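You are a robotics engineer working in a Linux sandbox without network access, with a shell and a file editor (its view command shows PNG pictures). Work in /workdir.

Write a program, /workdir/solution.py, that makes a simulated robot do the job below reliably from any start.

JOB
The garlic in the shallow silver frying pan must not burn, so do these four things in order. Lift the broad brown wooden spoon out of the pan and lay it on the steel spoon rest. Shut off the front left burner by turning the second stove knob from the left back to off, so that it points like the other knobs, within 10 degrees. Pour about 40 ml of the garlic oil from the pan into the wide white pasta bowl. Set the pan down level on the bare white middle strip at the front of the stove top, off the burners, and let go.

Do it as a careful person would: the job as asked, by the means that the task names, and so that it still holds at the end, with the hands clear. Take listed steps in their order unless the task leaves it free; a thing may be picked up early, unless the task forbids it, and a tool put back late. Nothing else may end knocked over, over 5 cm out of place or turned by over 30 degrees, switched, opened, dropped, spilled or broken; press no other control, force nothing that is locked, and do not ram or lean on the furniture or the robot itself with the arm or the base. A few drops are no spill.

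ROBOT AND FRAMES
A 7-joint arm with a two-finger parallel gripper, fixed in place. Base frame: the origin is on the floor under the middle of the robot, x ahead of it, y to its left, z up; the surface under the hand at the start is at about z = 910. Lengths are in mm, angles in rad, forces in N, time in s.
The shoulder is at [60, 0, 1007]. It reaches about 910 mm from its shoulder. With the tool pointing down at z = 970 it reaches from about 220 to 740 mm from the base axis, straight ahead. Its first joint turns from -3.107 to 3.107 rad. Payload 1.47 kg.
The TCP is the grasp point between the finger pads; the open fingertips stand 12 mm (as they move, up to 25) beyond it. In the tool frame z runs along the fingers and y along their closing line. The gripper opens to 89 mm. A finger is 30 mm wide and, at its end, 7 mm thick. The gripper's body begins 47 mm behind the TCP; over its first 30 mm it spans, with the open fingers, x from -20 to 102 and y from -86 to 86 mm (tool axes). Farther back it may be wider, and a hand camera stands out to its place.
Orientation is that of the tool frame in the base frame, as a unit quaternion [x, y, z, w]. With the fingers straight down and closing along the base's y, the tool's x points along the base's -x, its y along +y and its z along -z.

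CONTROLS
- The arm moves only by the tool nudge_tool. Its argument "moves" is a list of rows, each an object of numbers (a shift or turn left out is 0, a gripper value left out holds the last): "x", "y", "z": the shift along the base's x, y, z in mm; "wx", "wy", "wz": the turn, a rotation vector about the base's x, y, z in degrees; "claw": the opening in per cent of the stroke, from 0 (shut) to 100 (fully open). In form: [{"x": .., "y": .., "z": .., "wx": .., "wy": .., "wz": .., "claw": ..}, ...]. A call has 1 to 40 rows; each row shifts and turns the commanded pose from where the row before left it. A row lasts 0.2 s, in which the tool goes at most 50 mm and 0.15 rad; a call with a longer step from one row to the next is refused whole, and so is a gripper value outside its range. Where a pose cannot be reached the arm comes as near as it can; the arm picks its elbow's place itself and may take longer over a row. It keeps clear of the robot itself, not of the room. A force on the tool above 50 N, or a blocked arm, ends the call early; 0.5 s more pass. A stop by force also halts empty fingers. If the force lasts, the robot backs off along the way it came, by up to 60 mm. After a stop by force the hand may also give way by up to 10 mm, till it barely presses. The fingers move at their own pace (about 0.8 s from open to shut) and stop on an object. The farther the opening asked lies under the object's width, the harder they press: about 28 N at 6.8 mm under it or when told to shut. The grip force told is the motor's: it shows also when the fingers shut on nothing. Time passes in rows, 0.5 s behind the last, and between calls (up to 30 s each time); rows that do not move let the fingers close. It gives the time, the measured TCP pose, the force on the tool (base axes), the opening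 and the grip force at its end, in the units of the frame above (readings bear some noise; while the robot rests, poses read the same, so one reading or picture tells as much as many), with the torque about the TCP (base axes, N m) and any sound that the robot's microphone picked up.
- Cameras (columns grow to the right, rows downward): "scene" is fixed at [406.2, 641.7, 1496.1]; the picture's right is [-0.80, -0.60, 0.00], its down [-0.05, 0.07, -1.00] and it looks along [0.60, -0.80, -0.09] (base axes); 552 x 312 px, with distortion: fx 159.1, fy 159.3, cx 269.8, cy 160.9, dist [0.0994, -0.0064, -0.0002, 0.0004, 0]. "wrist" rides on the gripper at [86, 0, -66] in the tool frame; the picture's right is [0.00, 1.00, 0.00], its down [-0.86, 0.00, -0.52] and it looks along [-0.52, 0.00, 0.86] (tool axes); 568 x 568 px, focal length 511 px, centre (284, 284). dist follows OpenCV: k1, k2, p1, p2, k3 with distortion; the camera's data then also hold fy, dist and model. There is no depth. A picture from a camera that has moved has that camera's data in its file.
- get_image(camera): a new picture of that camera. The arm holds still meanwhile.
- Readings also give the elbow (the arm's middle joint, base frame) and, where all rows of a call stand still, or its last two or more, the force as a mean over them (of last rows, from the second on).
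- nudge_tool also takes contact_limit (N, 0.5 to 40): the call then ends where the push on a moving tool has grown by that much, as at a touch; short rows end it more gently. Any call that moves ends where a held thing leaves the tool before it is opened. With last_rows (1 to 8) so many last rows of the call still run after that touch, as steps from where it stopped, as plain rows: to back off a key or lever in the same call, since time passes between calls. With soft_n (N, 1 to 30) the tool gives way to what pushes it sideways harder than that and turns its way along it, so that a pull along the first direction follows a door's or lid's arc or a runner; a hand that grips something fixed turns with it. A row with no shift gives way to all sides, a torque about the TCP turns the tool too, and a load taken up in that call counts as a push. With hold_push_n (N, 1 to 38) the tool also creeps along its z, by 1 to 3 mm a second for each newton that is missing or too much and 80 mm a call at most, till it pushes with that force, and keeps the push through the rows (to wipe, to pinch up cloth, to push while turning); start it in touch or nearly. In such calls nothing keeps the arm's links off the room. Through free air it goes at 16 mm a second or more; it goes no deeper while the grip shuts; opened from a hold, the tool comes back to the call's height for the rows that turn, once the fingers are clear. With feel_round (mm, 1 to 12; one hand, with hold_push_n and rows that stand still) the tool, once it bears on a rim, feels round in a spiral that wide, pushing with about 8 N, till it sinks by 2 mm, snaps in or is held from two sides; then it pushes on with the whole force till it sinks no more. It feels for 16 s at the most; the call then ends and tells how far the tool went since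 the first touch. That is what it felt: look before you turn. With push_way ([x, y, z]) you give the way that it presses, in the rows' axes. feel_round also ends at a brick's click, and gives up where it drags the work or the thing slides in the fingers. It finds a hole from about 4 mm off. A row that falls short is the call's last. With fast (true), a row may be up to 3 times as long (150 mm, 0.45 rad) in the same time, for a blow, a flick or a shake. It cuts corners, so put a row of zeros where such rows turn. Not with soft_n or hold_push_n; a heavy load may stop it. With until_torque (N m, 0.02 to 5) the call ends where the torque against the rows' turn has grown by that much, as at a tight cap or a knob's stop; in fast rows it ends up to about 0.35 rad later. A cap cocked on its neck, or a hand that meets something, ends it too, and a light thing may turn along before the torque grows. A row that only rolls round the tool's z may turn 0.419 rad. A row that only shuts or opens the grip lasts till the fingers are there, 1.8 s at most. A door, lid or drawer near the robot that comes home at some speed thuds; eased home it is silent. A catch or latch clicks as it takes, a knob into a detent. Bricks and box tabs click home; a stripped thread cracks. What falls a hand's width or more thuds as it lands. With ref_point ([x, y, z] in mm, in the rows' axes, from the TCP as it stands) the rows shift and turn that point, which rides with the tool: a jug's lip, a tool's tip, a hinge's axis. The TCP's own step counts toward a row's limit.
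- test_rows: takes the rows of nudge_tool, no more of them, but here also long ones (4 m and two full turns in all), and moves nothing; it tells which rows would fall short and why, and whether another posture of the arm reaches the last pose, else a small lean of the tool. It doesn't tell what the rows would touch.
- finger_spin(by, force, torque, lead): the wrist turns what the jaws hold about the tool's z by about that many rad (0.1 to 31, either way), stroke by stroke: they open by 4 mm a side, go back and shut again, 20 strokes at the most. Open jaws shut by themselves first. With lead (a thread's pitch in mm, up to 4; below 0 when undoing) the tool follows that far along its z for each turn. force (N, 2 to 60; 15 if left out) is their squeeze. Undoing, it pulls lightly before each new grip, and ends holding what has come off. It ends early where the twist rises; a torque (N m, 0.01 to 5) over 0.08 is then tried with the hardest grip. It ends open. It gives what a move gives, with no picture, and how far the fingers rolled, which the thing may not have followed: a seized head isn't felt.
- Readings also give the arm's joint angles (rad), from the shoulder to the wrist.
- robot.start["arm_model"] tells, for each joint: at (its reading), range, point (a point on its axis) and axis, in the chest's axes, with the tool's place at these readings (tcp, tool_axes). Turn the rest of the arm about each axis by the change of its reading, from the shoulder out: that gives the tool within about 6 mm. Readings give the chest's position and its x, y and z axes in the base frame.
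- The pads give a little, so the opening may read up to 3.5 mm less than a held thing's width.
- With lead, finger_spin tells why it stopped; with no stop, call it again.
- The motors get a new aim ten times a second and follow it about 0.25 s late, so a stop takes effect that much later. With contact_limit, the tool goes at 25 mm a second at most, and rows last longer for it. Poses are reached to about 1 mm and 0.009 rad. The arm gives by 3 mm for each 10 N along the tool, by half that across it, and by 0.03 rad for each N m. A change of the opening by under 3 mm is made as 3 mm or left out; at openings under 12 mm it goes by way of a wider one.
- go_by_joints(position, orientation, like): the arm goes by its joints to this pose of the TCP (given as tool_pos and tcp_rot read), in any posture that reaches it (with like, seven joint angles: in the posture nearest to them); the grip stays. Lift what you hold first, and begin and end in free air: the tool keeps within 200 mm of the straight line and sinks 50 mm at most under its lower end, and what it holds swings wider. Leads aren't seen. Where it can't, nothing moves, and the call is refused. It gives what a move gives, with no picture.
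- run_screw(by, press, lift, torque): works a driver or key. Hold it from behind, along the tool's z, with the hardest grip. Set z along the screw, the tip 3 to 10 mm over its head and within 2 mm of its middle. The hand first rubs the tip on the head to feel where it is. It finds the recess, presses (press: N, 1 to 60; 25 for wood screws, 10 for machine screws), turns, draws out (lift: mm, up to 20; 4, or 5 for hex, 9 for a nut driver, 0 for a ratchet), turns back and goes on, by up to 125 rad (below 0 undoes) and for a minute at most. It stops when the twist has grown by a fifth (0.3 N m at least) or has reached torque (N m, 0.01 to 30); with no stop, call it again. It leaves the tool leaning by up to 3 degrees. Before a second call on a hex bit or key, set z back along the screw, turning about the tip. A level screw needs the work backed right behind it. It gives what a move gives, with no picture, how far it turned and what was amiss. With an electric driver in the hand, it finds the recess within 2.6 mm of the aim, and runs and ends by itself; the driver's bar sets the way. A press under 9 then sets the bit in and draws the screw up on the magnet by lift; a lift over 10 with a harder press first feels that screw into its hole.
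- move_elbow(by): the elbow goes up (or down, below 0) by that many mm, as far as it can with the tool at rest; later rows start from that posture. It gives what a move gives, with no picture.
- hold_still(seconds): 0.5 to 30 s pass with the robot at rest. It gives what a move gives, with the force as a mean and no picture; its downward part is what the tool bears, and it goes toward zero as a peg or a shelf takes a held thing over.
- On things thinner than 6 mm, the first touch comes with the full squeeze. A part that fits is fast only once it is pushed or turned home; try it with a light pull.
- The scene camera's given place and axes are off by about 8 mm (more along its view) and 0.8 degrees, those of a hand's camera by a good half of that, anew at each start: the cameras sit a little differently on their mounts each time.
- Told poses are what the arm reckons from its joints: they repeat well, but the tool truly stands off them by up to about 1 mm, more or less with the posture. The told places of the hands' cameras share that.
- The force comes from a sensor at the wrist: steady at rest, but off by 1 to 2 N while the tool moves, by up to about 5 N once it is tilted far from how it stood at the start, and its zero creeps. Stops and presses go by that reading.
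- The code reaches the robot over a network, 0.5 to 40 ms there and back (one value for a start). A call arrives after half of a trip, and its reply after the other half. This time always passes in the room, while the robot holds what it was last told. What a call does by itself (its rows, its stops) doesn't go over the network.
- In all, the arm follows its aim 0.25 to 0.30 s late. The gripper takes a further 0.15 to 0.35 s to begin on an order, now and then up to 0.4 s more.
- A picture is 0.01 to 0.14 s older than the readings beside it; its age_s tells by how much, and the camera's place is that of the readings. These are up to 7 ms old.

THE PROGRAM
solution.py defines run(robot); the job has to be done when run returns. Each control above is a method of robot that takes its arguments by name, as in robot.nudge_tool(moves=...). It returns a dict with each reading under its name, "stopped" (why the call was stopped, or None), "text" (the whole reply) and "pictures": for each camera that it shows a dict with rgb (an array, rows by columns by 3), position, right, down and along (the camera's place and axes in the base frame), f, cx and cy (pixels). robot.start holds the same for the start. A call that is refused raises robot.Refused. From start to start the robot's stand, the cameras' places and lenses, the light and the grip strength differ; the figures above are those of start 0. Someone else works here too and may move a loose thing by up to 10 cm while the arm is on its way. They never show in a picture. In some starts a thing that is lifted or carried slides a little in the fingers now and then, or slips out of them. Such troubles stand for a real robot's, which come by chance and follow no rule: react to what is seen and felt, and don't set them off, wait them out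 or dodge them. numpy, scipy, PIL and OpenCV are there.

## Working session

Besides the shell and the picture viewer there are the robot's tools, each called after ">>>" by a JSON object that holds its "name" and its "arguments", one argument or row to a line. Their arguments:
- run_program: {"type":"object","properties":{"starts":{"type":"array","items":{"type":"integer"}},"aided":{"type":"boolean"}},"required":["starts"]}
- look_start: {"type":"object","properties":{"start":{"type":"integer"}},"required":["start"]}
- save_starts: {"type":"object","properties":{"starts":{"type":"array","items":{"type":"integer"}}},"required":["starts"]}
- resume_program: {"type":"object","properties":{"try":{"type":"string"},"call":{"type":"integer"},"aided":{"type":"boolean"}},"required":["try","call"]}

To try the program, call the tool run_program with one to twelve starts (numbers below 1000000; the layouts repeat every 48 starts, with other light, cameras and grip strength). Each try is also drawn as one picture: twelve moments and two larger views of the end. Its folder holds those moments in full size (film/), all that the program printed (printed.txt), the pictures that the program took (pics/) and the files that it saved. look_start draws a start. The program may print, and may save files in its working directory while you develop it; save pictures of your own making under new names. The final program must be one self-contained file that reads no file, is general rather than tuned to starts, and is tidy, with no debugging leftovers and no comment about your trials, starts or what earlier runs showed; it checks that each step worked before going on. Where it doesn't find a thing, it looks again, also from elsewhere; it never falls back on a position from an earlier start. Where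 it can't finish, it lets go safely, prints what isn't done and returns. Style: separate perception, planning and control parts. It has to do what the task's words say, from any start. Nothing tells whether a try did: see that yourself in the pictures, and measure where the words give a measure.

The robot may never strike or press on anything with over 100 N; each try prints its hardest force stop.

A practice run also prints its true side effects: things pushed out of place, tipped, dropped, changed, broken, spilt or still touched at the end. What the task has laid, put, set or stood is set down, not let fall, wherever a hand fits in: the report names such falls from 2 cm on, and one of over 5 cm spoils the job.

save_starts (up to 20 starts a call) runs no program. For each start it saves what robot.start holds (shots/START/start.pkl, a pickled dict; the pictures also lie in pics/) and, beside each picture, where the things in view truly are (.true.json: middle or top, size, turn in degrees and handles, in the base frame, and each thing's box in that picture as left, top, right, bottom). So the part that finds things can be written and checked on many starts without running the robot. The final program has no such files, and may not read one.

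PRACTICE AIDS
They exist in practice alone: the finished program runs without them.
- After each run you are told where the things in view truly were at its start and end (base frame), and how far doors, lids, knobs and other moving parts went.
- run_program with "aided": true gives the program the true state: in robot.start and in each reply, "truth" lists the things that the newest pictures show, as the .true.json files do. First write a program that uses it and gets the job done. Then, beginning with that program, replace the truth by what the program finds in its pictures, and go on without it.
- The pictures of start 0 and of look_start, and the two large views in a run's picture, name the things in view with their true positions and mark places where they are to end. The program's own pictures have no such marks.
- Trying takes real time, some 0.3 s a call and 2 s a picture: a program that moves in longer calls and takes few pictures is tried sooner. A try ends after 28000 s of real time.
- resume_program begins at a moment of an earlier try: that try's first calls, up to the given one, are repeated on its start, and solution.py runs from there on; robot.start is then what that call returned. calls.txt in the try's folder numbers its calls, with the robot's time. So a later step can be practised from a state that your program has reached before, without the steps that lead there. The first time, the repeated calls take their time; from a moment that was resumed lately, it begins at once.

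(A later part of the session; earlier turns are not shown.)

```bash
cd /workdir/dev; cat src/e_arm.py; sed -n 1,330p src/f_job.py
```

```text
# ======================================================================== control

class Arm:
    """Smooth moves of the tool, or of a thing that it holds."""

    ROW_SECONDS = 0.2
    MOST_ROWS = 39

    def __init__(self, robot):
        self.robot = robot
        self.note(robot.start)

    def note(self, reply):
        self.pose = Pose(reply["tool_pos"], Rotation.from_quat(reply["tcp_rot"]).as_matrix())
        self.width = reply["gripper_width"]
        self.force = np.array(reply["ft_force"])
        self.time = reply["t"]
        return reply.get("stopped")

    def nudge(self, rows, **limits):
        try:
            return self.note(self.robot.nudge_tool(moves=rows, **limits))
        except self.robot.Refused as refusal:
            raise Trouble(f"a move was refused: {refusal}") from refusal

    @staticmethod
    def heed(stopped):
        """Give up the step if a move ended because the arm met or lost something."""
        if stopped and any(sign in stopped for sign in ("force", "blocked", "left the tool")):
            raise Trouble(stopped)

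    def wait(self, seconds):
        self.note(self.robot.hold_still(seconds=seconds))

    def jaws(self, width):
        self.nudge([{"claw": self.per_cent(width)}])

    @staticmethod
    def per_cent(width):
        return float(np.clip(100 * width / JAW_STROKE, 0, 100))

    def jump(self, pose, work):
        """Go up, across into the posture for this kind of work, and down. Joint moves stray, so they stay high."""
        def raised(place):
            return place.shifted(max(0.0, TRANSIT_Z - place.p[2]) * Z)

        if self.pose.p[2] < TRANSIT_Z - 25:
            self.move(raised(self.pose), slack=25)
        above = raised(pose)
        for _ in range(2):
            try:
                self.heed(self.note(self.robot.go_by_joints(
                    position=above.p.tolist(), orientation=Rotation.from_matrix(above.R).as_quat().tolist(),
                    like=[float(angle) for angle in posture(pose, work)])))
                break
            except self.robot.Refused:
                self.move(above, slack=np.inf)
        if pose.p[2] < TRANSIT_Z:
            required(bool(np.dot(self.pose.gap_to(above), (1, 2)) < 25), "the arm does not reach its goal")
            self.move(pose, slack=np.inf)

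    def sample(self, path, hold, speed, turn_rate, ramp):
        """Tool poses, one a row, along the path of the held frame, speeding up and slowing down."""
        grip = hold.inverse()
        path = [self.pose @ hold] + list(path)
        spans = []
        for a, b in zip(path, path[1:]):
            shift, turn = a.gap_to(b)
            spans.append(max(shift / speed, (a @ grip).gap_to(b @ grip)[0] / speed, turn / turn_rate, 1e-3))
        marks = np.r_[0, np.cumsum(spans)]
        for count in itertools.count(1):
            times = (np.arange(count) + 0.5) * self.ROW_SECONDS
            pace = np.minimum(1, np.minimum(times, times[::-1]) / ramp) * self.ROW_SECONDS
            if pace.sum() >= marks[-1]:
                break
        places = np.interp(np.cumsum(pace) * marks[-1] / pace.sum(), marks, np.arange(len(path)))
        legs = np.minimum(places.astype(int), len(spans) - 1)
        return [path[leg].towards(path[leg + 1], place - leg) @ grip for leg, place in zip(legs, places)], legs

    def attempt(self, path, hold=Pose(), speed=220.0, turn_rate=38.0, ramp=0.3, width=None, **limits):
        """Follow the path once. Gives why it stopped early, if it did, and the part still to go."""
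        path = list(path)
        while path:
            poses, legs = self.sample(path, hold, speed, turn_rate, ramp)
            remainder = []
            while len(poses) > self.MOST_ROWS:
                cut = min(len(poses) - 8, self.MOST_ROWS - 5)
                path, remainder = path[:legs[cut]] + [poses[cut] @ hold], path[legs[cut]:] + remainder
                poses, legs = self.sample(path, hold, speed, turn_rate, ramp)
            rows = [dict(zip(("x", "y", "z", "wx", "wy", "wz"), np.r_[a.step_to(b)].tolist()))
                    for a, b in zip([self.pose] + poses, poses)]
            if width is not None:
                rows[0]["claw"] = self.per_cent(width)
            stopped = self.nudge(rows + [{"x": 0.0}], **limits)
            if stopped:
                reached = np.argmin([np.dot(self.pose.gap_to(pose), (1, 3)) for pose in poses])
                return stopped, path[legs[reached]:] + remainder
            path = remainder
        return None, []

    def move(self, *path, hold=Pose(), slack=8.0, **manner):
        """Follow the path to within the slack of its end, unless the tool meets or loses something."""
        goal = path[-1] @ hold.inverse()
        for _ in range(3):
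            stopped, path = self.attempt(path, hold, **manner)
            self.heed(stopped)
            if np.dot(self.pose.gap_to(goal), (1, 2)) < slack:
                return
            path = path or [goal @ hold]
        raise Trouble("the arm does not reach its goal")

    def feel(self, pose, newtons, **manner):
        """Move slowly towards the pose. Tells whether the tool touched something on the way."""
        stopped, _ = self.attempt([pose], speed=22.0, ramp=0.1, contact_limit=newtons, **manner)
        return bool(stopped) and ("force" in stopped or "blocked" in stopped)


class Lookout:
    """Carries the wrist camera about and finds things with it."""

    def __init__(self, robot, arm):
        self.robot, self.arm = robot, arm
        self.seat = Pose()
        self.stove = None
        self.views = []

    def see(self):
        return View(self.robot.get_image(camera="wrist")["pictures"]["wrist"], self.arm.pose, self.arm.width, self.seat)

    def visit(self, poses, work=None):
        """A view from each pose. With a kind of work, the arm takes its posture on the way to the first."""
        views = []
        for pose in poses:
            if work and not views:
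                self.arm.jump(pose, work)
            else:
                self.arm.move(pose, slack=np.inf)
            views.append(self.see())
        return views

    def survey(self):
        """Find the stove, look it over, and learn from these views how the camera sits on the hand."""
        bearing = brightest_bearing(self.robot.start["pictures"]["scene"])
        scans = []
        for offset in SCAN_OFFSETS:
            scans += self.visit([scan_pose(bearing + offset)], "look")
            rough = find_stove(scans) if len(scans) > 1 else None
            if rough is not None and self.look_over(rough, scans[-2:]):
                return
        raise Trouble("the stove was not found")

    def look_over(self, rough, scans):
        """Tells whether the stove is there. If it stands well off the rough place, it is looked over once more."""
        for _ in range(2):
            views = scans + self.visit(stove_looks(rough, SURVEY_LOOKS))
            seat = camera_seat(views)
            views = [View(view.picture, view.tool, view.jaw_width, seat) for view in views]
            stove = refine_stove(views, rough)
            if stove is None:
                break
            if stove.gap_to(rough)[0] < 50:
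                self.seat, self.stove, self.views = seat, stove, views[len(scans):]
                return True
            rough = stove
        return False

    def find(self, name, finder, looks, work):
        """Find a thing in the views at hand, else in new ones from these looks, else from other places."""
        found = finder(self.views, self.stove) if self.views else None
        for elsewhere in (False, True):
            if found is None:
                self.views = self.visit(stove_looks(self.stove, looks, elsewhere), work)
                found = finder(self.views, self.stove)
        if found is None:
            raise Trouble(f"the {name} was not found")
        return found

    def forget(self):
        """Drop the views at hand, as things may have changed since."""
        self.views = []


# ======================================================================== the job

class Work:
    """Something done with the arm and its camera."""

    until = np.inf  # the time after which nothing new is begun

    def __init__(self, arm, lookout):
        self.arm, self.lookout = arm, lookout

    @property
    def stove(self):
        return self.lookout.stove


class SpoonWork(Work):
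    """Takes the spoon by the end of its handle and slides it in low over the rest, under any pot's handle."""

    held = rest = None
    sag = 0.0

    def lay_on_rest(self):
        spoon = self.lookout.find("spoon", find_spoon, FALLEN_LOOKS, "look")
        self.locate_rest("look")
        if not lies_on_rest(spoon, self.rest):
            pan = self.lookout.find("pan", find_pan, SURVEY_LOOKS, "look")
            if lies_in_pan(spoon, pan):
                self.pick_up(spoon, pan)
                self.bring_over()
                spoon = self.look_again(self.put_down(over_rest(self.rest, 264, 32, 3), 23), REST_LOOKS[:1])
            else:
                spoon = self.fetch(spoon, pan)
            required(bool(lies_on_rest(spoon, self.rest)), "the spoon is not on its rest")
        return "the spoon lies on its rest"

    def locate_rest(self, work=None):
        self.rest = self.lookout.find("spoon rest", functools.partial(find_rest, last_seen=self.rest), REST_LOOKS, work)

    def look_again(self, spoon, looks):
        """See where the rest and the spoon are now that the hand has let go. Gives the spoon's pose."""
        views = self.lookout.views = self.lookout.visit(stove_looks(self.stove, looks))
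        self.locate_rest()
        return required(spoon_near(views, spoon), "the spoon is not where it was laid")

    def fetch(self, spoon, pan):
        """Bring a spoon that has fallen onto the rest in low hops, gripping it farther out each time."""
        bowl = self.lookout.find("bowl", find_bowl, SURVEY_LOOKS, "look")
        for _ in range(4):
            if lies_on_rest(spoon, self.rest) or self.arm.time > self.until:
                break
            if handle_in_the_way(pan, spoon, self.stove):
                above, *swing = handle_swing(pan, self.stove)
                self.arm.move(above, width=45)
                self.arm.move(*swing, speed=110)
                pan = Pose.of(pan.p, self.stove.yaw + HANDLE_ASIDE)
            obstacles = np.vstack([pan(PAN.points), bowl(BOWL.points), self.stove((GRATES + BACK_POTS).points)])
            grasp, way = required(best_hop(spoon, self.rest, obstacles), "the spoon lies where the hand has no room")
            spoon = self.look_again(self.hop(spoon, grasp, way), REST_LOOKS[:1] + FALLEN_LOOKS[:1])
        return spoon

    def hop(self, spoon, grasp, way):
        """Pinch the spoon from above, take it along the way, set it down and rise. Gives where it should lie."""
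        arm = self.arm
        arm.move(grasp.shifted(150 * Z), grasp.shifted(14 * Z), width=32)
        arm.feel(grasp.shifted(-2 * Z), 4)
        self.pinch(upright(spoon))
        arm.move(*way, hold=self.held, speed=110, turn_rate=30)
        required(self.holding(), "the spoon has slipped out")
        arm.feel(arm.pose.shifted(-28 * Z), 2.5)
        laid, self.held = arm.pose @ self.held @ upright(spoon).inverse() @ spoon, None
        arm.jaws(32)
        arm.move(arm.pose.shifted(60 * Z), slack=np.inf)
        arm.move(arm.pose.shifted(110 * Z), width=JAW_STROKE, slack=np.inf)
        return laid

    def pick_up(self, spoon, pan):
        """Lift the spoon out of the pan. If it slides or slips out on the way up, grip it anew."""
        arm = self.arm
        required(bool(abs(wrapped(spoon.yaw - self.stove.yaw)) < 110), "the spoon's handle points out of reach")
        arm.jump(spoon_grasp(spoon, -190), "spoon")
        for _ in range(4):
            spoon = self.grip(spoon, pan)
            grasp = arm.pose
            with contextlib.suppress(Trouble):
                self.carry(upright(spoon).shifted(70 * Z), speed=90)
                if self.sag < 12:
                    return
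                arm.feel(grasp, 2.5)
            self.held = None
            arm.jaws(32)
            spoon = required(spoon_near(self.lookout.visit(spoon_looks(spoon)), spoon), "the spoon has fallen aside")
        raise Trouble("the spoon does not stay in the fingers")

    def grip(self, spoon, pan):
        """Come down on the handle's end, make room beside it if need be, and pinch it. Gives the spoon's pose."""
        arm = self.arm
        arm.move(spoon_grasp(spoon, -83), width=32)
        spoon = required(spoon_still_at(self.lookout.see(), spoon), "the spoon has been moved")
        arm.move(spoon_grasp(spoon, -7))
        clear = swung_clear(spoon, pan)
        if clear is not spoon:
            arm.feel(spoon_grasp(spoon, 7), 3)
            arm.move(arm.pose.turned(Z, wrapped(clear.yaw - spoon.yaw), spoon.p), speed=50)
        arm.feel(spoon_grasp(clear, 22), 4)
        self.pinch(clear)
        return clear

    def pinch(self, spoon):
        self.arm.jaws(0)
        self.held, self.sag = self.arm.pose.inverse() @ spoon, 0.0
        required(self.holding(), "the fingers missed the spoon")

    def holding(self):
        return self.held is not None and 12 < self.arm.width < 28

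    def carry(self, *path, **manner):
        """Move the spoon along a path, higher by as much as its tip sags, then look at it. Gives that view."""
        arm = self.arm
        hold = arm.pose.inverse() @ upright(arm.pose @ self.held)
        arm.move(*(pose.shifted(self.sag * Z) for pose in path), hold=hold, **manner)
        required(self.holding(), "the spoon has slipped out")
        view = self.lookout.see()
        self.sag = max(self.sag, spoon_sag(view, arm.pose @ self.held))
        return view

    def bring_over(self):
        """Bring the spoon over the rest, which may have been moved meanwhile."""
        for _ in range(3):
            rest = self.rest
            way = [over_rest(rest, *stop) for stop in ((-15, 90, 17), (40, 84, 14), (130, 70, 11), (264, 55, 7))]
            self.carry(way[0], speed=140, turn_rate=30)
            if rest_still_at(self.carry(*way[1:], speed=140, turn_rate=25), rest) is not None:
                return
            self.carry(*way[2::-1], way[0].shifted(120 * Z), speed=140, turn_rate=25)
            self.lookout.forget()
            self.locate_rest()
            self.carry(over_rest(self.rest, -15, 210, 17), speed=140, turn_rate=30)
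            if rest.gap_to(self.rest)[0] < 8:
                self.carry(*way, speed=140, turn_rate=25)
                return
        raise Trouble("the spoon rest does not stay in its place")

    def put_down(self, above, reach):
        """Lower the spoon from this pose till it touches, let go and back off. Gives where it should lie."""
        arm = self.arm
        self.carry(above, speed=60)
        arm.feel(arm.pose.shifted(-(reach + self.sag) * Z), 2.5)
        spoon, self.held = arm.pose @ self.held, None
        self.withdraw()
        return spoon

    def withdraw(self):
        arm = self.arm
        arm.jaws(max(42, arm.width))
        back = arm.pose @ Pose((20, 0, -85))
        arm.move(back, speed=120, slack=np.inf)
        arm.move(back.shifted(60 * Z + 40 * self.stove.R[:, 0]), width=JAW_STROKE, slack=np.inf)

    def recover(self):
        """Free the hand: a spoon that is still held goes down on what is under it."""
        if self.holding():
            spoon = upright(self.arm.pose @ self.held)
            self.put_down(Pose.of(spoon.p, spoon.yaw), spoon.p[2] - self.stove.p[2])
        elif self.arm.pose.p[2] < self.stove.p[2] + 220:
            self.withdraw()
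        self.held = None


class KnobWork(Work):
    """Turns the knob clockwise against its stop."""

    def shut_off(self):
        place = self.lookout.find("second knob", find_second_knob, KNOB_LOOKS, "knob")
        views = self.lookout.visit([look_pose(place, self.stove.yaw, 14, 232, self.stove.yaw + 90)])
        knob = required(find_knob(views, self.stove, place), "the knob does not show")
        if abs(knob_angle(knob)) > 6:
            self.arm.move(knob_grasp(knob, 55), width=27)
            knob = required(knob_still_at(views + [self.lookout.see()], knob), "the knob does not show")
            self.turn(knob)
            knob = required(find_knob([self.lookout.see()], self.stove, knob.p), "the knob does not show")
        self.recover()
        required(bool(abs(knob_angle(knob)) <= 6), "the knob is not at off")
        return f"the knob points {knob_angle(knob):.0f} degrees from off"

    def turn(self, knob):
        arm, grasp, out = self.arm, knob_grasp(knob), knob.R[:, 2]
        arm.move(knob_grasp(knob, 24))
        arm.feel(grasp, 5)
        required(bool(arm.pose.gap_to(grasp)[0] < 6), "the fingers do not get round the knob")
        arm.jaws(0)
        required(5 < arm.width < 15, "the fingers missed the knob's bar")
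        arm.attempt([arm.pose.turned(out, -knob_angle(knob) - 6)], turn_rate=30, until_torque=0.4)
        arm.jaws(32)
        arm.move(arm.pose.shifted(90 * out))

    def recover(self):
        """Open, back off from the panel and rise over the stove top."""
        arm, out = self.arm, self.stove.R[:, 0]
        ahead, _, height = self.stove.inverse()(arm.pose.p)
        if ahead < 100 and height < 0:
            arm.jaws(max(32, arm.width))
            arm.move(arm.pose.shifted((120 - ahead) * out), slack=np.inf)
        if arm.pose.p[2] < TRANSIT_Z - 25:
            arm.move(arm.pose.shifted((TRANSIT_Z - arm.pose.p[2]) * Z + 20 * out), width=JAW_STROKE, slack=np.inf)


class PanWork(Work):
    """Holds the pan in a hook grip, pours in portions, looking into the bowl between them, and sets it down."""

    GENTLY = dict(speed=70, turn_rate=12, ramp=0.7)
    held = origin = bowl = steepest = None
    slid = 0.0
    on_strip = False

    def pour(self):
        self.pick_up()
        poured = self.gauge()
        for _ in range(6):
            if poured > WANTED_ML - 4:
                return f"the bowl holds about {poured:.0f} ml"
            self.tip(next_tilt(self.steepest, poured))
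            poured = self.gauge()
        raise Trouble(f"the bowl holds only about {poured:.0f} ml")

    def set_on_strip(self):
        if not self.stands():
            self.pick_up()
            self.on_strip = True
            self.put_down(strip_spot(self.stove))
            required(self.stands(), "the pan does not stand level between the grates")
        return "the pan stands on the strip"

    def stands(self):
        return self.on_strip and not self.holding() and bool(stands_on_strip(self.find(), self.stove))

    def find(self):
        if self.on_strip:
            return self.lookout.find("pan", functools.partial(find_pan, near=STRIP_SPOT), STRIP_LOOKS, None)
        self.bowl = self.lookout.find("bowl", find_bowl, PAN_LOOKS, "pan")
        return self.lookout.find("pan", find_pan, PAN_LOOKS, "pan")

    def pick_up(self):
        """Lift the pan unless it is held. If it slides far on the way up, set it back and grip it anew."""
        if not self.holding():
            self.lift()
            if self.arm.width > 47:
                self.put_down(self.origin)
                self.lift()

    def lift(self):
        arm, lookout, pan = self.arm, self.lookout, self.find()
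        lookout.forget()
        arm.jump(pan_entry(pan, 130).shifted(30 * Z), "pan")
        arm.jaws(53)
        views = [lookout.see()]
        required(pan_still_at(views, pan), "the pan has been moved")
        arm.move(pan_entry(pan, 50), speed=80)
        pan = required(pan_still_at(views + [lookout.see()], pan), "the pan has been moved")
        required(not arm.feel(pan_entry(pan), 5), "the fingers do not pass the pan's handle")
        arm.move(pan_grasp(pan), turn_rate=15)
        arm.jaws(0)
        self.held, self.origin, self.slid = arm.pose.inverse() @ pan, pan, 0.0
        required(self.holding(), "the fingers missed the pan's handle")
        way = way_down(self.stove, pan)[::-1]
        self.carry(*way[:2], speed=15, turn_rate=6)
        self.carry(*way[2:], **self.GENTLY)

    def holding(self):
        return self.held is not None and 20 < self.arm.width < 75

    def carry(self, *path, **manner):
        """Move the pan along a path, then see how it sits in the hand. Gives that view."""
        arm = self.arm
        if path:
            arm.move(*path, hold=self.held, **manner)
        required(self.holding(), "the pan has slipped out")
        view = self.lookout.see()
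        pan, self.slid = pan_in_hand(view, pan_seated(arm.pose, arm.width), self.slid)
        self.held = arm.pose.inverse() @ pan
        return view

    def gauge(self):
        """Hold the pan level beside the bowl, which may have been moved, and read how much oil is in the bowl."""
        for aside in (0, 0, 20, 40):
            place = gauge_pose(self.stove, self.bowl).shifted(-aside * self.stove.R[:, 1])
            view = self.carry(place, **self.GENTLY)
            bowl = find_bowl([view], self.stove)
            if bowl is not None and bowl.gap_to(self.bowl)[0] < 20:
                return oil_in_bowl(view, (bowl, self.bowl))
            self.bowl = bowl or self.bowl
        raise Trouble("the bowl does not show")

    def tip(self, tilt):
        """Tilt the pan over the bowl, let the oil run, and bring the pan back. It goes back at once if it slides."""
        arm, way = self.arm, way_to_pour(self.stove, self.bowl)
        self.carry(*way, **self.GENTLY)
        for short in (5, 1.5):
            self.carry(pour_pose(self.stove, self.bowl, tilt - short), speed=30, turn_rate=6)
        width = arm.width
        arm.move(pour_pose(self.stove, self.bowl, tilt), hold=self.held, speed=30, turn_rate=5)
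        for _ in range(5):
            if arm.width > width + 0.8:
                break
            arm.wait(0.5)
        self.carry()
        self.steepest = max(self.steepest or 0.0, (arm.pose @ self.held).pitch)
        self.carry(way[-1], speed=70, turn_rate=15)
        self.carry(*way[-2::-1], **self.GENTLY)

    def put_down(self, spot):
        """Lower the pan till the stove bears it, let go and back off."""
        arm, way = self.arm, way_down(self.stove, spot)
        self.carry(*way[:2], **self.GENTLY)
        self.carry(*way[2:-1], speed=25, turn_rate=6)
        hanging = arm.force[2]
        self.carry(way[-1], speed=25, turn_rate=6)
        touched = arm.feel(spot.shifted(-14 * Z) @ self.held.inverse(), 3)
        required(touched or bool(arm.force[2] > hanging + 3), "the pan finds nothing to stand on")
        self.release(Pose.of((arm.pose @ self.held).p, spot.yaw))

    def release(self, pan):
        arm, width = self.arm, self.arm.width
        self.held = None
        for more in (3.5, 7, 12):
            arm.jaws(width + more)
        arm.move(pan_entry(pan), width=max(55, arm.width), speed=20, turn_rate=12, slack=np.inf)
        self.withdraw()

    def withdraw(self):
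        arm = self.arm
```

```bash
cd /workdir/dev; sed -n 330,400p src/f_job.py; cat build.py; cat h.py; cat t88.py; cat ../runs/077_start144/calls.txt | sed -n 60,140p | cut -c1-220
```

```text
        arm = self.arm
        arm.move(arm.pose @ Pose(-75 * Z), speed=60, slack=np.inf)
        arm.move(arm.pose.shifted(220 * Z), width=JAW_STROKE, slack=np.inf)

    def recover(self):
        """Bring a held pan level and clear of the grates; take an empty hand away from the handle."""
        if self.holding():
            pan = self.arm.pose @ self.held
            if pan.pitch > 10:
                self.carry(*way_to_pour(self.stove, self.bowl)[::-1], **self.GENTLY)
            elif pan.p[2] < self.stove.p[2] + 55:
                self.carry(*way_down(self.stove, Pose.of(pan.p * [1, 1, 0] + self.stove.p * Z, pan.yaw))[-2::-1],
                           speed=25, turn_rate=6)
        elif self.arm.pose.p[2] < self.stove.p[2] + 200:
            self.held = None
            self.arm.jaws(60)
            self.withdraw()

    def give_up(self):
        """Put a pan that is still held back where it was taken from."""
        if self.holding():
            self.put_down(self.origin)


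def persist(work, step, tries=3, until=np.inf):
    """Try a step till it has worked, the tries are used up or the time has come. Tells whether it worked."""
    work.until = until
    for _ in range(tries):
        try:
            print("Done:", step())
            return True
        except Trouble as trouble:
            print("Trouble:", trouble)
            with contextlib.suppress(Trouble):
                work.recover()
        finally:
            work.lookout.forget()
        if work.arm.time > until:
            break
    return False


def run(robot):
    arm = Arm(robot)
    lookout = Lookout(robot, arm)
    laid = shut = poured = placed = False
    try:
        lookout.survey()
        spoon, knob, pan = (kind(arm, lookout) for kind in (SpoonWork, KnobWork, PanWork))
        laid = persist(spoon, spoon.lay_on_rest, until=BURNER_FIRST_AFTER)
        shut = persist(knob, knob.shut_off, tries=2)
        if not shut:
            lookout.survey()
            shut = persist(knob, knob.shut_off)
        laid = laid or persist(spoon, spoon.lay_on_rest, tries=2)
        if laid and shut:
            poured = persist(pan, pan.pour, tries=4)
            placed = persist(pan, pan.set_on_strip)
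            pan.give_up()
    except Trouble as trouble:
        print("Trouble:", trouble)
    for done, step in ((laid, "laying the spoon on its rest"), (shut, "shutting off the burner"),
                       (poured, "pouring the oil"), (placed, "setting the pan on the strip")):
        if not done:
            print("Not done:", step)
import glob,sys
s=''.join(open(f).read().rstrip('\n')+'\n\n\n' for f in sorted(glob.glob('/workdir/dev/src/*.py'))).rstrip('\n')+'\n'
for t in sys.argv[1:]: s+='\n\n'+open(f'/workdir/dev/tail_{t}.py').read()
open('/workdir/solution.py','w').write(s); compile(s,'s','exec'); print(len(s.splitlines()),'lines')
import sys,glob,pickle,time,os; sys.path.insert(0,'/workdir/dev')
from mont import mont
for f in sorted(glob.glob('/workdir/dev/src/*.py')): exec(compile(open(f).read(),f,'exec'))
np.set_printoptions(precision=1,suppress=True,linewidth=200)
class Run:
    def __init__(s,name,recal=False):
        s.name=name; s.dir=glob.glob(f'/workdir/runs/{name}*')[0]; s.rec=pickle.load(open(s.dir+'/rec.pkl','rb')); s.v=[]
        if 'seat' in s.rec[-1] and not recal: pickle.dump(s.rec[-1]['seat'],open(s.dir+'/seat.pkl','wb'))
        if recal or not os.path.exists(s.dir+'/seat.pkl'):
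            seat=camera_seat([View(r['pic'],Pose(*r['tool']),r['w'],Pose()) for r in s.rec if r['tag'][:4] in('scan','surv') or r['tag'].endswith('survey')]); pickle.dump((seat.p,seat.R),open(s.dir+'/seat.pkl','wb'))
        s.seat=Pose(*pickle.load(open(s.dir+'/seat.pkl','rb'))); known={}
        for r in s.rec:
            v=View(r['pic'],Pose(*r['tool']),r['w'],s.seat); v.tag=r['tag']; v.r=r; known.update({t['name']:t for t in r.get('truth',[])}); v.T=dict(known); s.v.append(v)
    def get(s,*tags): return [v for v in s.v if any(v.tag.startswith(t) for t in tags)]
def t_stove(v): return Pose.of(np.array(v.T['stove middle strip']['top'])+[0,128,0],90)
def t_pan(v):
    t=v.T['frying pan']; c=np.array(t['centre']); h=np.array(t['handles'][0])-c
    return Pose.of(c,t['yaw'],0 if t['tilt']==0 else np.degrees(np.arcsin(h[2]/np.linalg.norm(h)))-10.9).pinned(np.array([101.5,0,44]),c)
def t_spoon(v):
    t=v.T['wooden spoon']; return Pose.of(t['centre'],t['yaw'],t['tilt'])@Pose((0,-4.5,0))
def t_rest(v):
    t=v.T['spoon rest']; return Pose.of(np.array(t['centre'])*[1,1,0]+Z*914+heading(t['yaw']+180)*122,t['yaw']+180)
def t_bowl(v): return Pose(np.array(v.T['pasta bowl']['centre'])*[1,1,0]+Z*934)
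def overlay(v,pts,s=1,crop=None,col=(255,255,0),px=None,gain=False):
    im=v.rgb[...,::-1]
    if gain: im=(255*np.sqrt(im/255)).astype(np.uint8)
    im=cv2.resize(im,None,fx=s,fy=s,interpolation=cv2.INTER_CUBIC)
    for P,c in ([(v.project(p)[0],col) for p in pts]+list(px or [])):
        for p in (P+0.5)*s:
            if np.abs(p).max()<5000: cv2.circle(im,(int(p[0]),int(p[1])),1 if s>1 else 0,c,-1)
    if crop: im=im[crop[1]*s:crop[3]*s,crop[0]*s:crop[2]*s]
    return im
OLD=['044_start5','045_start2','045_start3','045_start7','045_start8','045_start9','045_start1']; NEW=[f'046_start{n}' for n in range(12,17)]
LAY=[(281,-435),(281,-535),(331,-435),(381,-485),(331,-485)]
def lay(name):
    n=int(name.split('start')[1]); o=np.r_[LAY[n%48%5],914.0]
    c=o+[127,6,0]; pan=Pose.of((0,0,0),152).pinned(np.array([101.5,0,0]),c).shifted(20*Z)
    return dict(stove=Pose.of(o+[0,128,0],90),pan=pan,bowl=Pose(o+[-219,-34,20]),rest=Pose.of(o+[-29,-276,0]+heading(89)*122,89))
def reseat(V,seat):
    for v in V: v.camera=v.told@seat
import json
def pics(name,n=None):
    d=glob.glob(f'/workdir/runs/{name}*')[0]; out=[]
    for f in sorted(glob.glob(d+'/pics/*_wrist.json'))[1:][:n]:
        j=json.load(open(f)); j['rgb']=cv2.imread(f[:-4]+'png')[...,::-1].copy()
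        told=Pose(j['position'],np.column_stack([j[k] for k in('right','down','along')]))
        u,_,vt=np.linalg.svd(told.R); told.R=u@vt
        out.append(View(j,told@CAMERA_MOUNT.inverse(),88.8,Pose()))
    return out
from h import *
R=Run(sys.argv[1]); a,b=int(sys.argv[2]),int(sys.argv[3]); S=t_stove(R.v[-1]) if 'stove middle strip' in R.v[-1].T else None
ims=[]
for i,v in list(enumerate(R.v))[a:b]:
    ims.append(cv2.resize(overlay(v,[],gain=True),(420,420),interpolation=cv2.INTER_AREA)); cv2.putText(ims[-1],'%d %.0fs'%(i,v.r['t']),(5,20),0,0.7,(0,0,255),2)
    print(i,v.tag,v.r['t'],[(n,S.inverse()(v.T[n]['centre']),v.T[n]['yaw']-90,v.T[n]['tilt']) for n in('wooden spoon','spoon rest','frying pan') if n in v.T])
while len(ims)%4: ims.append(0*ims[0])
cv2.imwrite('/tmp/a.png',np.vstack([np.hstack(ims[i:i+4]) for i in range(0,len(ims),4)]))
for c in pickle.load(open(R.dir+'/calls.pkl','rb')):
    if a<=c[6]<=b: print(c[0],S.inverse()(c[1]),np.array(c[3]),c[5],c[6])
60 95.4 s nudge_tool
61 95.5 s get_image
62 97.2 s nudge_tool
63 97.3 s get_image
64 100.1 s go_by_joints
65 102.2 s nudge_tool
66 102.3 s get_image
67 104.3 s nudge_tool
68 104.3 s get_image
69 106.4 s nudge_tool
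70 106.4 s get_image
71 107.8 s nudge_tool
72 109.8 s nudge_tool
73 111.2 s nudge_tool
74 115.4 s nudge_tool
75 116.8 s nudge_tool
76 118.3 s nudge_tool
77 118.4 s get_image
78 121.4 s nudge_tool
79 124.4 s go_by_joints
80 124.5 s get_image
81 126.3 s nudge_tool
82 126.3 s get_image
83 128.1 s nudge_tool
84 128.1 s get_image
85 130.5 s go_by_joints
86 132.4 s nudge_tool
87 133.8 s nudge_tool
88 133.9 s get_image
89 136.1 s nudge_tool
90 136.1 s get_image
91 139.3 s nudge_tool
92 141.3 s nudge_tool
93 144.0 s nudge_tool
94 146.3 s nudge_tool
95 146.3 s get_image
96 148.9 s nudge_tool
97 148.9 s get_image
98 152.7 s nudge_tool
99 152.7 s get_image
100 159.9 s nudge_tool
101 159.9 s get_image
102 161.9 s nudge_tool
103 168.0 s nudge_tool
104 168.0 s get_image
105 171.2 s nudge_tool
106 171.2 s get_image
107 178.4 s nudge_tool
108 180.0 s nudge_tool
109 180.0 s get_image
110 182.7 s nudge_tool
111 182.7 s get_image
112 185.8 s nudge_tool
113 185.9 s get_image
114 187.5 s nudge_tool
115 188.5 s hold_still
116 189.6 s hold_still
117 190.6 s hold_still
118 191.6 s hold_still
119 192.6 s hold_still
120 192.6 s get_image
121 194.8 s nudge_tool
122 194.9 s get_image
123 200.8 s nudge_tool
124 200.8 s get_image
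125 203.7 s nudge_tool
126 203.7 s get_image
127 210.9 s nudge_tool
128 210.9 s get_image
129 213.9 s nudge_tool
130 213.9 s get_image
131 215.8 s nudge_tool
132 215.8 s get_image
133 217.3 s nudge_tool
134 218.4 s hold_still
135 219.4 s hold_still
136 220.4 s hold_still
137 221.4 s hold_still
138 222.5 s hold_still
139 222.5 s get_image
140 225.1 s nudge_tool
```

```bash
cd /workdir/dev; cat src/c4_follow.py; ls ../runs/077_start144; cut -c1-260 ../runs/077_start144/log.txt | sed -n 1,200p | tail -110
```

```text
# ======================================================================== perception: following and measuring

def spoon_still_at(view, spoon):
    return confirmed([view], SPOON, fit([view], SPOON, spoon, (3, 3, 2, 2, 1, 1)), 0.4)


def spoon_near(views, spoon):
    spoon = search(views, SPOON, spoon, 40, 5, np.arange(-12, 13, 3))
    return confirmed(views, SPOON, fit(views, SPOON, spoon, (8, 3, 8, 5, 3, 1), (12, 8, 5, 3, 2, 2)), 0.4)


def spoon_sag(view, gripped):
    """By how much at least the held spoon's tip hangs lower than it was gripped. Only its handle shows."""
    guesses = [gripped @ Pose.of((0, 0, 0), pitch=droop).pinned(SPOON_GRIP_AT, SPOON_GRIP_AT - (2, 0, lower))
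               for droop in (0, 6, 12, 18, 26) for lower in (1, 12)]
    spoon = best_fit([view], SPOON, guesses, (1, 1, 5, 1, 3, 1), (12, 8, 5, 3, 2), SPOON_GRIP_AT)
    if confirmed([view], SPOON, spoon, 0.55) is None:
        return 0.0
    return max(0.0, -gripped.inverse()(spoon(SPOON_TIP))[2] - 18)


def rest_still_at(view, rest):
    bare = [view.without_wood()]
    return confirmed(bare, REST, refit_rest(bare, rest), 0.3)


def knob_still_at(views, knob):
    return confirmed(views, KNOB, fit(views, KNOB, knob, (4, 4, 4, 0, 0, 6), (9, 6, 4, 3, 2, 2)), 0.4)


def pan_still_at(views, pan):
    """The standing pan as it shows from beside its handle."""
    pan = fit(views, PAN_FROM_THE_SIDE, pan, (2, 2, 1.5, 0, 0, 0.7), pivot=PAN_GRIP_AT)
    return confirmed(views, PAN_FROM_THE_SIDE, pan, 0.42)


def pan_in_hand(view, seated, slid):
    """The held pan, and how far it has slid from where a fresh grip seats it."""
    def slide(pose):
        return seated.inverse()(pose(PAN_GRIP_AT))[0] - PAN_GRIP_AT[0]

    guesses = [seated @ Pose((slid + more) * PAN_SLIDE_WAY + aside * Y)
               for more in range(-16, 9, 4) for aside in (-6, 0, 6)]
    fits = [fit([view], PAN_FROM_THE_SIDE, guess, (3, 3, 2, 1, 0.2, 1.5), (14, 9, 6, 4, 3, 2), PAN_GRIP_AT)
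            for guess in guesses]
    pan = max(fits, key=lambda pose: support([view], PAN_FROM_THE_SIDE, pose)[0] - 0.01 * abs(slide(pose) - slid))
    if confirmed([view], PAN_FROM_THE_SIDE, pan, 0.45) is None:
        return seated @ Pose(slid * PAN_SLIDE_WAY), slid
    return pan, slide(pan)


def oil_in_bowl(view, guesses):
    """Millilitres in the bowl, by how high the pool stands on the far wall, or by how much floor a patch covers."""
    bowl = best_fit([view], BOWL, guesses, (6, 6, 6, 1, 1, 0), (10, 6, 4, 3, 2, 2), Z * BOWL_HEIGHT)
    sight = (bowl.p - view.camera.p) @ bowl.R
    spokes = np.array([heading(np.degrees(np.arctan2(sight[1], sight[0])) + turn) for turn in range(-60, 61, 3)])

    def sampled(image, radii, heights):
        return view.read(image, view.project(bowl(spokes[:, None] * radii[:, None] + Z * heights[:, None]))[0])

    radii = np.sqrt(np.linspace(200, 2000, 20))
    covered = sampled(view.oil, radii, np.full(len(radii), BOWL_FLOOR)).mean()
    heights = np.arange(2.0, 22.0, 0.05)
    red, _, blue = np.median(sampled(view.smooth, 41.5 + 0.95 * heights, heights), axis=0).T
    if blue[:30].mean() / red[:30].mean() > 0.8 * blue[-60:].mean() / red[-60:].mean():
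        return FLOOR_ML * covered
    edge = 60 + gaussian_filter1d(blue, 5, order=1)[60:].argmax()
    pale_meniscus = blue[edge - 20] > 0.3 * blue[-60:].mean()
    return max(POOL_ML_PER_MM * (heights[edge] - BOWL_FLOOR - MENISCUS * pale_meniscus), FLOOR_ML * covered)


calls.pkl
calls.txt
film
film.png
log.txt
pics
printed.txt
rec.pkl
solution.py
0.0 brightest_bearing -87.0 []
5.9 #1 find_stove STOVE 0.46/0.22 243 OK [ 285.2 -301.5  914. ] 89.9 0.0 0.0 w 88.8 fz 0.6
17.7 #6 refine_stove STOVE 0.60/0.38 839 OK [ 279.4 -306.4  914. ] 89.8 0.0 0.0 w 88.8 fz 0.7
17.7 #6 find_spoon SPOON 0.73/0.45 602 OK [ 370.  -447.7  984.8] 146.7 17.6 17.8 w 88.8 fz 0.7
17.7 #6 find_rest REST 0.67/0.35 315 OK [ 251.4 -588.   914. ] 89.2 0.0 0.0 w 88.8 fz 0.7
17.7 #6 find_pan PAN_RIM 0.81/0.33 388 OK [ 494.9 -477.6  933.3] 151.4 0.0 0.0 w 88.8 fz 0.7
26.9 #7 spoon_still_at SPOON 0.80/0.40 154 OK [ 370.7 -447.1  985.5] 146.9 17.5 17.7 w 31.7 fz 0.6
36.6 #8 spoon_sag SPOON 0.89/0.55 54 OK [ 373.7 -446.2 1055.4] 161.1 17.3 17.5 w 21.6 fz -0.1
36.6 spoon_sag 0.0 []
50.7 #11 find_spoon SPOON 0.62/0.45 432 OK [ 279.9 -401.6  916.5] 128.2 0.5 10.6 w 88.8 fz 0.5
50.7 #11 find_rest REST 0.68/0.35 318 OK [ 251.6 -587.7  914.1] 88.8 0.0 0.0 w 88.8 fz 0.5
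50.7 #11 find_pan PAN_RIM 0.71/0.33 207 OK [ 497.6 -478.2  933.3] 151.7 0.0 0.0 w 88.8 fz 0.5
50.7 #11 find_bowl BOWL 0.87/0.30 182 OK [  59.9 -468.5  934. ] 0.0 0.0 0.0 w 88.8 fz 0.5
62.7 STOP stopped in row 5: the force on the tool changed by as much as was aske [0.  0.1 1.5]
70.2 STOP stopped in row 6: the force on the tool changed by as much as was aske [ 0.1  0.  -0.5]
78.4 #13 find_rest REST 0.66/0.35 183 OK [ 252.5 -588.1  914.2] 88.9 0.0 0.0 w 88.8 fz 0.3
78.4 #13 spoon_near SPOON 0.68/0.40 328 OK [ 249.7 -598.9  947.6] 90.7 4.2 10.7 w 88.8 fz 0.3
89.1 STOP stopped in row 8: the force on the tool changed by as much as was aske [ 0.  -0.2  1.4]
97.2 #15 find_rest REST 0.73/0.35 191 OK [ 252.5 -588.5  914. ] 88.8 0.0 0.0 w 88.8 fz 0.2
97.2 #15 spoon_near SPOON 0.71/0.40 328 OK [ 248.8 -680.   938.7] 88.5 2.6 9.9 w 88.8 fz 0.2
104.3 #17 find_knob KNOB 0.68/0.40 64 OK [ 484.3 -307.5  838.3] -0.2 1.6 90.0 w 88.8 fz -0.3
106.4 #18 knob_still_at KNOB 0.74/0.40 128 OK [ 484.2 -306.8  838.6] -0.2 -1.6 90.0 w 26.4 fz -0.5
115.4 STOP stopped in row 19: the torque grew by the amount asked; the commanded  [ 0.   0.4 -0.8]
118.3 #19 find_knob KNOB 0.63/0.40 64 OK [ 484.4 -308.7  838. ] -0.2 88.2 90.0 w 31.7 fz -0.5
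128.1 #22 find_bowl BOWL 0.74/0.30 150 OK [  59.3 -470.   934. ] 0.0 0.0 0.0 w 88.8 fz 0.2
128.1 #22 find_pan PAN_RIM 0.80/0.33 308 OK [ 491.5 -477.4  933.8] 126.0 0.0 0.0 w 88.8 fz 0.2
133.8 #23 pan_still_at PAN_FROM_THE_SIDE 0.59/0.42 215 OK [ 491.4 -476.3  935. ] 126.2 0.0 0.0 w 52.8 fz -0.7
136.1 #24 pan_still_at PAN_FROM_THE_SIDE 0.65/0.42 423 OK [ 491.5 -477.9  934.7] 125.5 0.0 0.0 w 52.8 fz -0.7
146.3 #25 pan_in_hand PAN_FROM_THE_SIDE 0.75/0.45 171 OK [ 490.  -481.4  952.6] 125.3 -1.0 1.0 w 39.1 fz -10.7
148.9 #26 pan_in_hand PAN_FROM_THE_SIDE 0.70/0.45 171 OK [ 490.3 -466.6 1000.5] 125.2 -0.2 0.3 w 39.1 fz -10.7
152.7 #27 pan_in_hand PAN_FROM_THE_SIDE 0.80/0.45 170 OK [ 343.  -460.6  984.5] 124.8 0.2 0.2 w 39.1 fz -11.2
152.7 #27 find_bowl BOWL 0.77/0.30 118 OK [  55.4 -470.8  934. ] 0.0 0.0 0.0 w 39.1 fz -11.2
152.7 oil_in_bowl 0.0 []
152.7 next_tilt 36.5 []
159.9 #28 pan_in_hand PAN_FROM_THE_SIDE 0.75/0.45 158 OK [  45.1 -353.3 1041.6] 103.9 19.5 19.7 w 33.6 fz -22.1
161.9 STOP stopped in row 5: the held thing left the tool; the commanded pose is  [ -1.1   2.9 -18.9]
168.0 #29 pan_in_hand PAN_FROM_THE_SIDE 0.72/0.45 146 OK [ 299.6 -429.1 1009. ] 109.4 4.1 4.1 w 40.1 fz -11.0
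171.2 #30 pan_in_hand PAN_FROM_THE_SIDE 0.77/0.45 148 OK [ 342.9 -462.4  983.8] 124.8 -0.1 0.3 w 40.1 fz -10.9
171.2 #30 find_bowl BOWL 0.82/0.30 112 OK [  55.3 -470.6  934. ] 0.0 0.0 0.0 w 40.1 fz -10.9
171.2 oil_in_bowl 0.0 []
171.2 next_tilt 36.5 []
180.0 #31 pan_in_hand PAN_FROM_THE_SIDE 0.70/0.45 74 OK [  37.8 -341.9 1035.5] 99.3 23.0 23.0 w 36.7 fz -24.2
182.7 #32 pan_in_hand PAN_FROM_THE_SIDE 0.35/0.45 131 NO [  23.1 -357.4 1054.6] 101.6 24.0 24.0 w 28.3 fz -14.9
185.8 #33 pan_in_hand PAN_FROM_THE_SIDE 0.31/0.45 91 NO [  34.5 -327.7 1040.7] 101.7 36.5 36.5 w 30.0 fz -11.7
192.6 #34 pan_in_hand PAN_FROM_THE_SIDE 0.28/0.45 141 NO [  17.2 -333.9 1038.5] 100.1 38.2 38.3 w 30.7 fz -10.5
194.8 #35 pan_in_hand PAN_FROM_THE_SIDE 0.38/0.45 126 NO [  25.5 -329.8 1017.7] 101.6 28.5 28.5 w 32.9 fz -10.7
200.8 #36 pan_in_hand PAN_FROM_THE_SIDE 0.36/0.45 77 NO [ 301.5 -425.7 1006.9] 109.5 3.2 3.2 w 36.5 fz -10.5
203.7 #37 pan_in_hand PAN_FROM_THE_SIDE 0.38/0.45 133 NO [ 339.7 -462.   985.1] 125.4 0.2 0.3 w 36.7 fz -11.0
203.7 #37 find_bowl BOWL 0.78/0.30 102 OK [  55.9 -470.5  934. ] 0.0 0.0 0.0 w 36.7 fz -11.0
203.7 oil_in_bowl 32.0 []
203.7 next_tilt 39.6 [np.float64(38.24563704843126), np.float64(31.95499999999972)]
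210.9 #38 pan_in_hand PAN_FROM_THE_SIDE 0.36/0.45 128 NO [  29.1 -333.4 1025.2] 102.1 26.2 26.2 w 37.2 fz -10.9
213.9 #39 pan_in_hand PAN_FROM_THE_SIDE 0.28/0.45 128 NO [  26.2 -340.1 1038.2] 101.3 34.5 34.5 w 37.2 fz -10.5
215.8 #40 pan_in_hand PAN_FROM_THE_SIDE 0.36/0.45 125 NO [  30.3 -341.1 1045.3] 102.2 38.3 38.3 w 37.2 fz -10.4
222.5 #41 pan_in_hand PAN_FROM_THE_SIDE 0.37/0.45 128 NO [  29.  -343.3 1049. ] 101.8 39.5 39.5 w 37.2 fz -10.4
225.1 #42 pan_in_hand PAN_FROM_THE_SIDE 0.38/0.45 125 NO [  25.2 -335.9 1023.1] 101.6 26.3 26.3 w 37.2 fz -10.0
230.8 #43 pan_in_hand PAN_FROM_THE_SIDE 0.38/0.45 127 NO [ 295.6 -437.1 1020.9] 109.7 -0.4 0.4 w 37.2 fz -10.5
233.8 #44 pan_in_hand PAN_FROM_THE_SIDE 0.38/0.45 130 NO [ 341.7 -466.9  984.2] 124.5 0.0 0.1 w 37.2 fz -10.2
233.8 #44 find_bowl BOWL 0.91/0.30 102 OK [  56.2 -471.   934. ] 0.0 0.0 0.0 w 37.2 fz -10.2
233.8 oil_in_bowl 39.8 []
236.8 #45 pan_in_hand PAN_FROM_THE_SIDE 0.31/0.45 74 NO [ 336.9 -407.2  934.5] 120.9 2.5 2.6 w 40.3 fz -10.3
240.9 #46 pan_in_hand PAN_FROM_THE_SIDE 0.39/0.45 133 NO [ 289.6 -415.6  923.8] 121.8 -2.0 3.5 w 41.3 fz -8.0
242.8 #47 pan_in_hand PAN_FROM_THE_SIDE 0.66/0.45 120 OK [ 276.4 -421.5  916.2] 120.2 0.7 1.1 w 42.5 fz -8.3
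244.2 STOP stopped in row 3: the force on the tool changed by as much as was aske [ 1.5  1.1 -8.6]
260.2 #49 find_pan PAN_RIM 0.79/0.33 278 OK [ 276.2 -424.9  910. ] 120.7 0.2 1.2 w 88.8 fz 0.2
260.2 joints [-1.8 -1.1 -1.1  1.4 -2.   0.4 -1.1] [0.9 0.8 0.8 2.8 0.8 2.9 2.8]
```

```bash
cd /workdir/dev; cat tail_log.py | head -80; python3 t88.py 077_start144 26 38
```

```text
import pickle,sys
_rec=[]; _log=[]; _last={}
def _L(*a): _log.append('%.1f '%_last.get('t',0)+' '.join(str(x) for x in a))
_note=Arm.note
def note(s,r):
    _last.update(r); st=_note(s,r); _last.setdefault('Q',[]).append(r['joint angles'])
    _last.setdefault('C',[]).append((r['t'],s.pose.p,s.pose.R,r['ft_force'],r['moment'],r['gripper_width'],len(_rec),r['joint angles'],_last.pop('J',0)))
    if st: _L('STOP',st[:70],np.round(s.force,1))
    if r.get('sound') or 'hear' in r.get('text','') or 'sound' in r.get('text',''): _L('SOUND',[l for l in r['text'].splitlines() if 'sound' in l or 'hear' in l])
    return st
Arm.note=note
_see=Lookout.see
def see(s):
    v=_see(s); f=sys._getframe(1); tag=f.f_code.co_name+'<'+f.f_back.f_code.co_name
    _rec.append(dict(tag=tag,pic=v.picture,tool=(v.tool.p,v.tool.R),w=v.jaw_width,t=s.arm.time,seat=(s.seat.p,s.seat.R),truth=_last.get('truth',[]),F=_last['ft_force'],M=_last['moment'])); return v
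Lookout.see=see
_conf=confirmed
def confirmed(views,outline,pose,least):
    r=_conf(views,outline,pose,least); sh,n=support(views,outline,pose); name=[k for k,v in globals().items() if v is outline][0]
    _L('#%d'%(len(_rec)-1),sys._getframe(1).f_code.co_name,name,'%.2f/%.2f'%(sh,least),n,'OK' if r else 'NO',np.round(pose.p,1),'%.1f %.1f %.1f'%(pose.yaw,pose.pitch,pose.lean),'w',_last['gripper_width'],'fz',_last['ft_force'][2]); return r
def _wrap(n):
    f=globals()[n]
    def g(*a,**k):
        r=f(*a,**k); _L(n,np.round(r,1),[x for x in a if isinstance(x,float)]); return r
    globals()[n]=g
for n in ('oil_in_bowl','next_tilt','brightest_bearing','spoon_sag'): _wrap(n)
_run=run
def run(robot):
    orig=robot.go_by_joints
    class RB:
        Refused=robot.Refused; start=robot.start
        def __getattr__(s,n): return getattr(robot,n)
        def go_by_joints(s,**k):
            try: r=orig(**k); _last['J']=1; return r
            except robot.Refused as e: _L('REFUSED',str(e)[:100]); raise
    try: _run(RB())
    finally:
        Q=np.array(_last['Q']); _L('joints',Q.min(0).round(1),Q.max(0).round(1))
        pickle.dump(_last['C'],open('calls.pkl','wb')); pickle.dump(_rec,open('rec.pkl','wb')); open('log.txt','w').write('\n'.join(_log)+'\n')
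26 carry<lift 148.9 [('wooden spoon', array([-372.,   34.,   31.]), -1.0, 4), ('spoon rest', array([-404.,   29.,   16.]), -181.0, 0), ('frying pan', array([ -74., -153.,  131.]), 36.0, 2)]
27 carry<gauge 152.7 [('wooden spoon', array([-372.,   34.,   31.]), -1.0, 4), ('spoon rest', array([-404.,   29.,   16.]), -181.0, 0), ('frying pan', array([-69.,  -7., 116.]), 35.0, 2)]
28 carry<tip 159.9 [('wooden spoon', array([-372.,   34.,   31.]), -1.0, 4), ('spoon rest', array([-404.,   29.,   16.]), -181.0, 0), ('frying pan', array([ 32., 255., 205.]), 15.0, 19)]
29 carry<recover 168.0 [('wooden spoon', array([-372.,   34.,   31.]), -1.0, 4), ('spoon rest', array([-404.,   29.,   16.]), -181.0, 0), ('frying pan', array([-30.,  13., 146.]), 21.0, 3)]
30 carry<gauge 171.2 [('wooden spoon', array([-372.,   34.,   31.]), -1.0, 4), ('spoon rest', array([-404.,   29.,   16.]), -181.0, 0), ('frying pan', array([-70.,  -6., 115.]), 36.0, 2)]
31 carry<tip 180.0 [('wooden spoon', array([-372.,   34.,   31.]), -1.0, 4), ('spoon rest', array([-404.,   29.,   16.]), -181.0, 0), ('frying pan', array([ 38., 260., 202.]), 14.0, 22)]
32 carry<tip 182.7 [('wooden spoon', array([-372.,   34.,   31.]), -1.0, 4), ('spoon rest', array([-404.,   29.,   16.]), -181.0, 0), ('frying pan', array([ 20., 289., 224.]), 3.0, 23)]
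33 carry<tip 185.8 [('wooden spoon', array([-372.,   34.,   31.]), -1.0, 4), ('spoon rest', array([-404.,   29.,   16.]), -181.0, 0), ('frying pan', array([ 22., 287., 219.]), -1.0, 35)]
34 carry<tip 192.6 [('wooden spoon', array([-372.,   34.,   31.]), -1.0, 4), ('spoon rest', array([-404.,   29.,   16.]), -181.0, 0), ('frying pan', array([ 20., 289., 223.]), -2.0, 37)]
35 carry<tip 194.8 [('wooden spoon', array([-372.,   34.,   31.]), -1.0, 4), ('spoon rest', array([-404.,   29.,   16.]), -181.0, 0), ('frying pan', array([ 41., 290., 191.]), 2.0, 27)]
36 carry<tip 200.8 [('wooden spoon', array([-372.,   34.,   31.]), -1.0, 4), ('spoon rest', array([-404.,   29.,   16.]), -181.0, 0), ('frying pan', array([-39.,  36., 141.]), 12.0, 3)]
37 carry<gauge 203.7 [('wooden spoon', array([-372.,   34.,   31.]), -1.0, 4), ('spoon rest', array([-404.,   29.,   16.]), -181.0, 0), ('frying pan', array([-87.,  10., 114.]), 28.0, 1)]
148.9 [ 21.2 -92.2 151.8] [  0.1   0.6 -10.7] 39.1 26
152.7 [ 27.4  53.1 137.6] [  0.3   0.3 -11.2] 39.1 27
159.9 [136.4 275.7 265.5] [ -1.   -3.6 -22.1] 33.6 28
161.9 [134.7 277.  271.4] [ -1.1   2.9 -18.9] 25.9 29
168.0 [ 87.1  49.9 176.4] [  0.2   0.3 -11. ] 40.1 29
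171.2 [ 34.1  61.3 136.6] [  0.2   0.5 -10.9] 40.1 30
178.4 [143.1 278.5 270.9] [  1.4 -12.8 -24.5] 37.7 31
180.0 [146.9 279.7 273.8] [  1.1 -11.6 -24.2] 36.7 31
182.7 [132.2 290.9 297.6] [  2.6   3.4 -14.9] 28.3 32
185.8 [117.1 280.7 315.5] [  2.1   1.3 -11.7] 30.0 33
187.5 [111.1 280.4 321.7] [ -0.1   0.8 -11. ] 30.5 34
188.5 [112.1 279.7 321.7] [  0.2   0.5 -10.6] 30.5 34
189.6 [112.1 279.8 321.7] [  0.3   0.5 -10.7] 30.5 34
190.6 [112.1 279.8 321.7] [  0.4   0.5 -10.7] 30.5 34
191.6 [112.1 279.8 321.7] [  0.2   0.7 -10.7] 30.7 34
192.6 [112.1 279.8 321.7] [  0.1   0.6 -10.5] 30.7 34
194.8 [148.2 287.9 275.2] [ -0.3   0.5 -10.7] 32.9 35
200.8 [ 91.4  61.4 173.2] [  0.5   0.4 -10.5] 36.5 36
203.7 [ 34.   69.8 138.7] [  0.2  -0.1 -11. ] 36.7 37
210.9 [149.7 287.2 275.6] [  0.8   0.6 -10.9] 37.2 38
```

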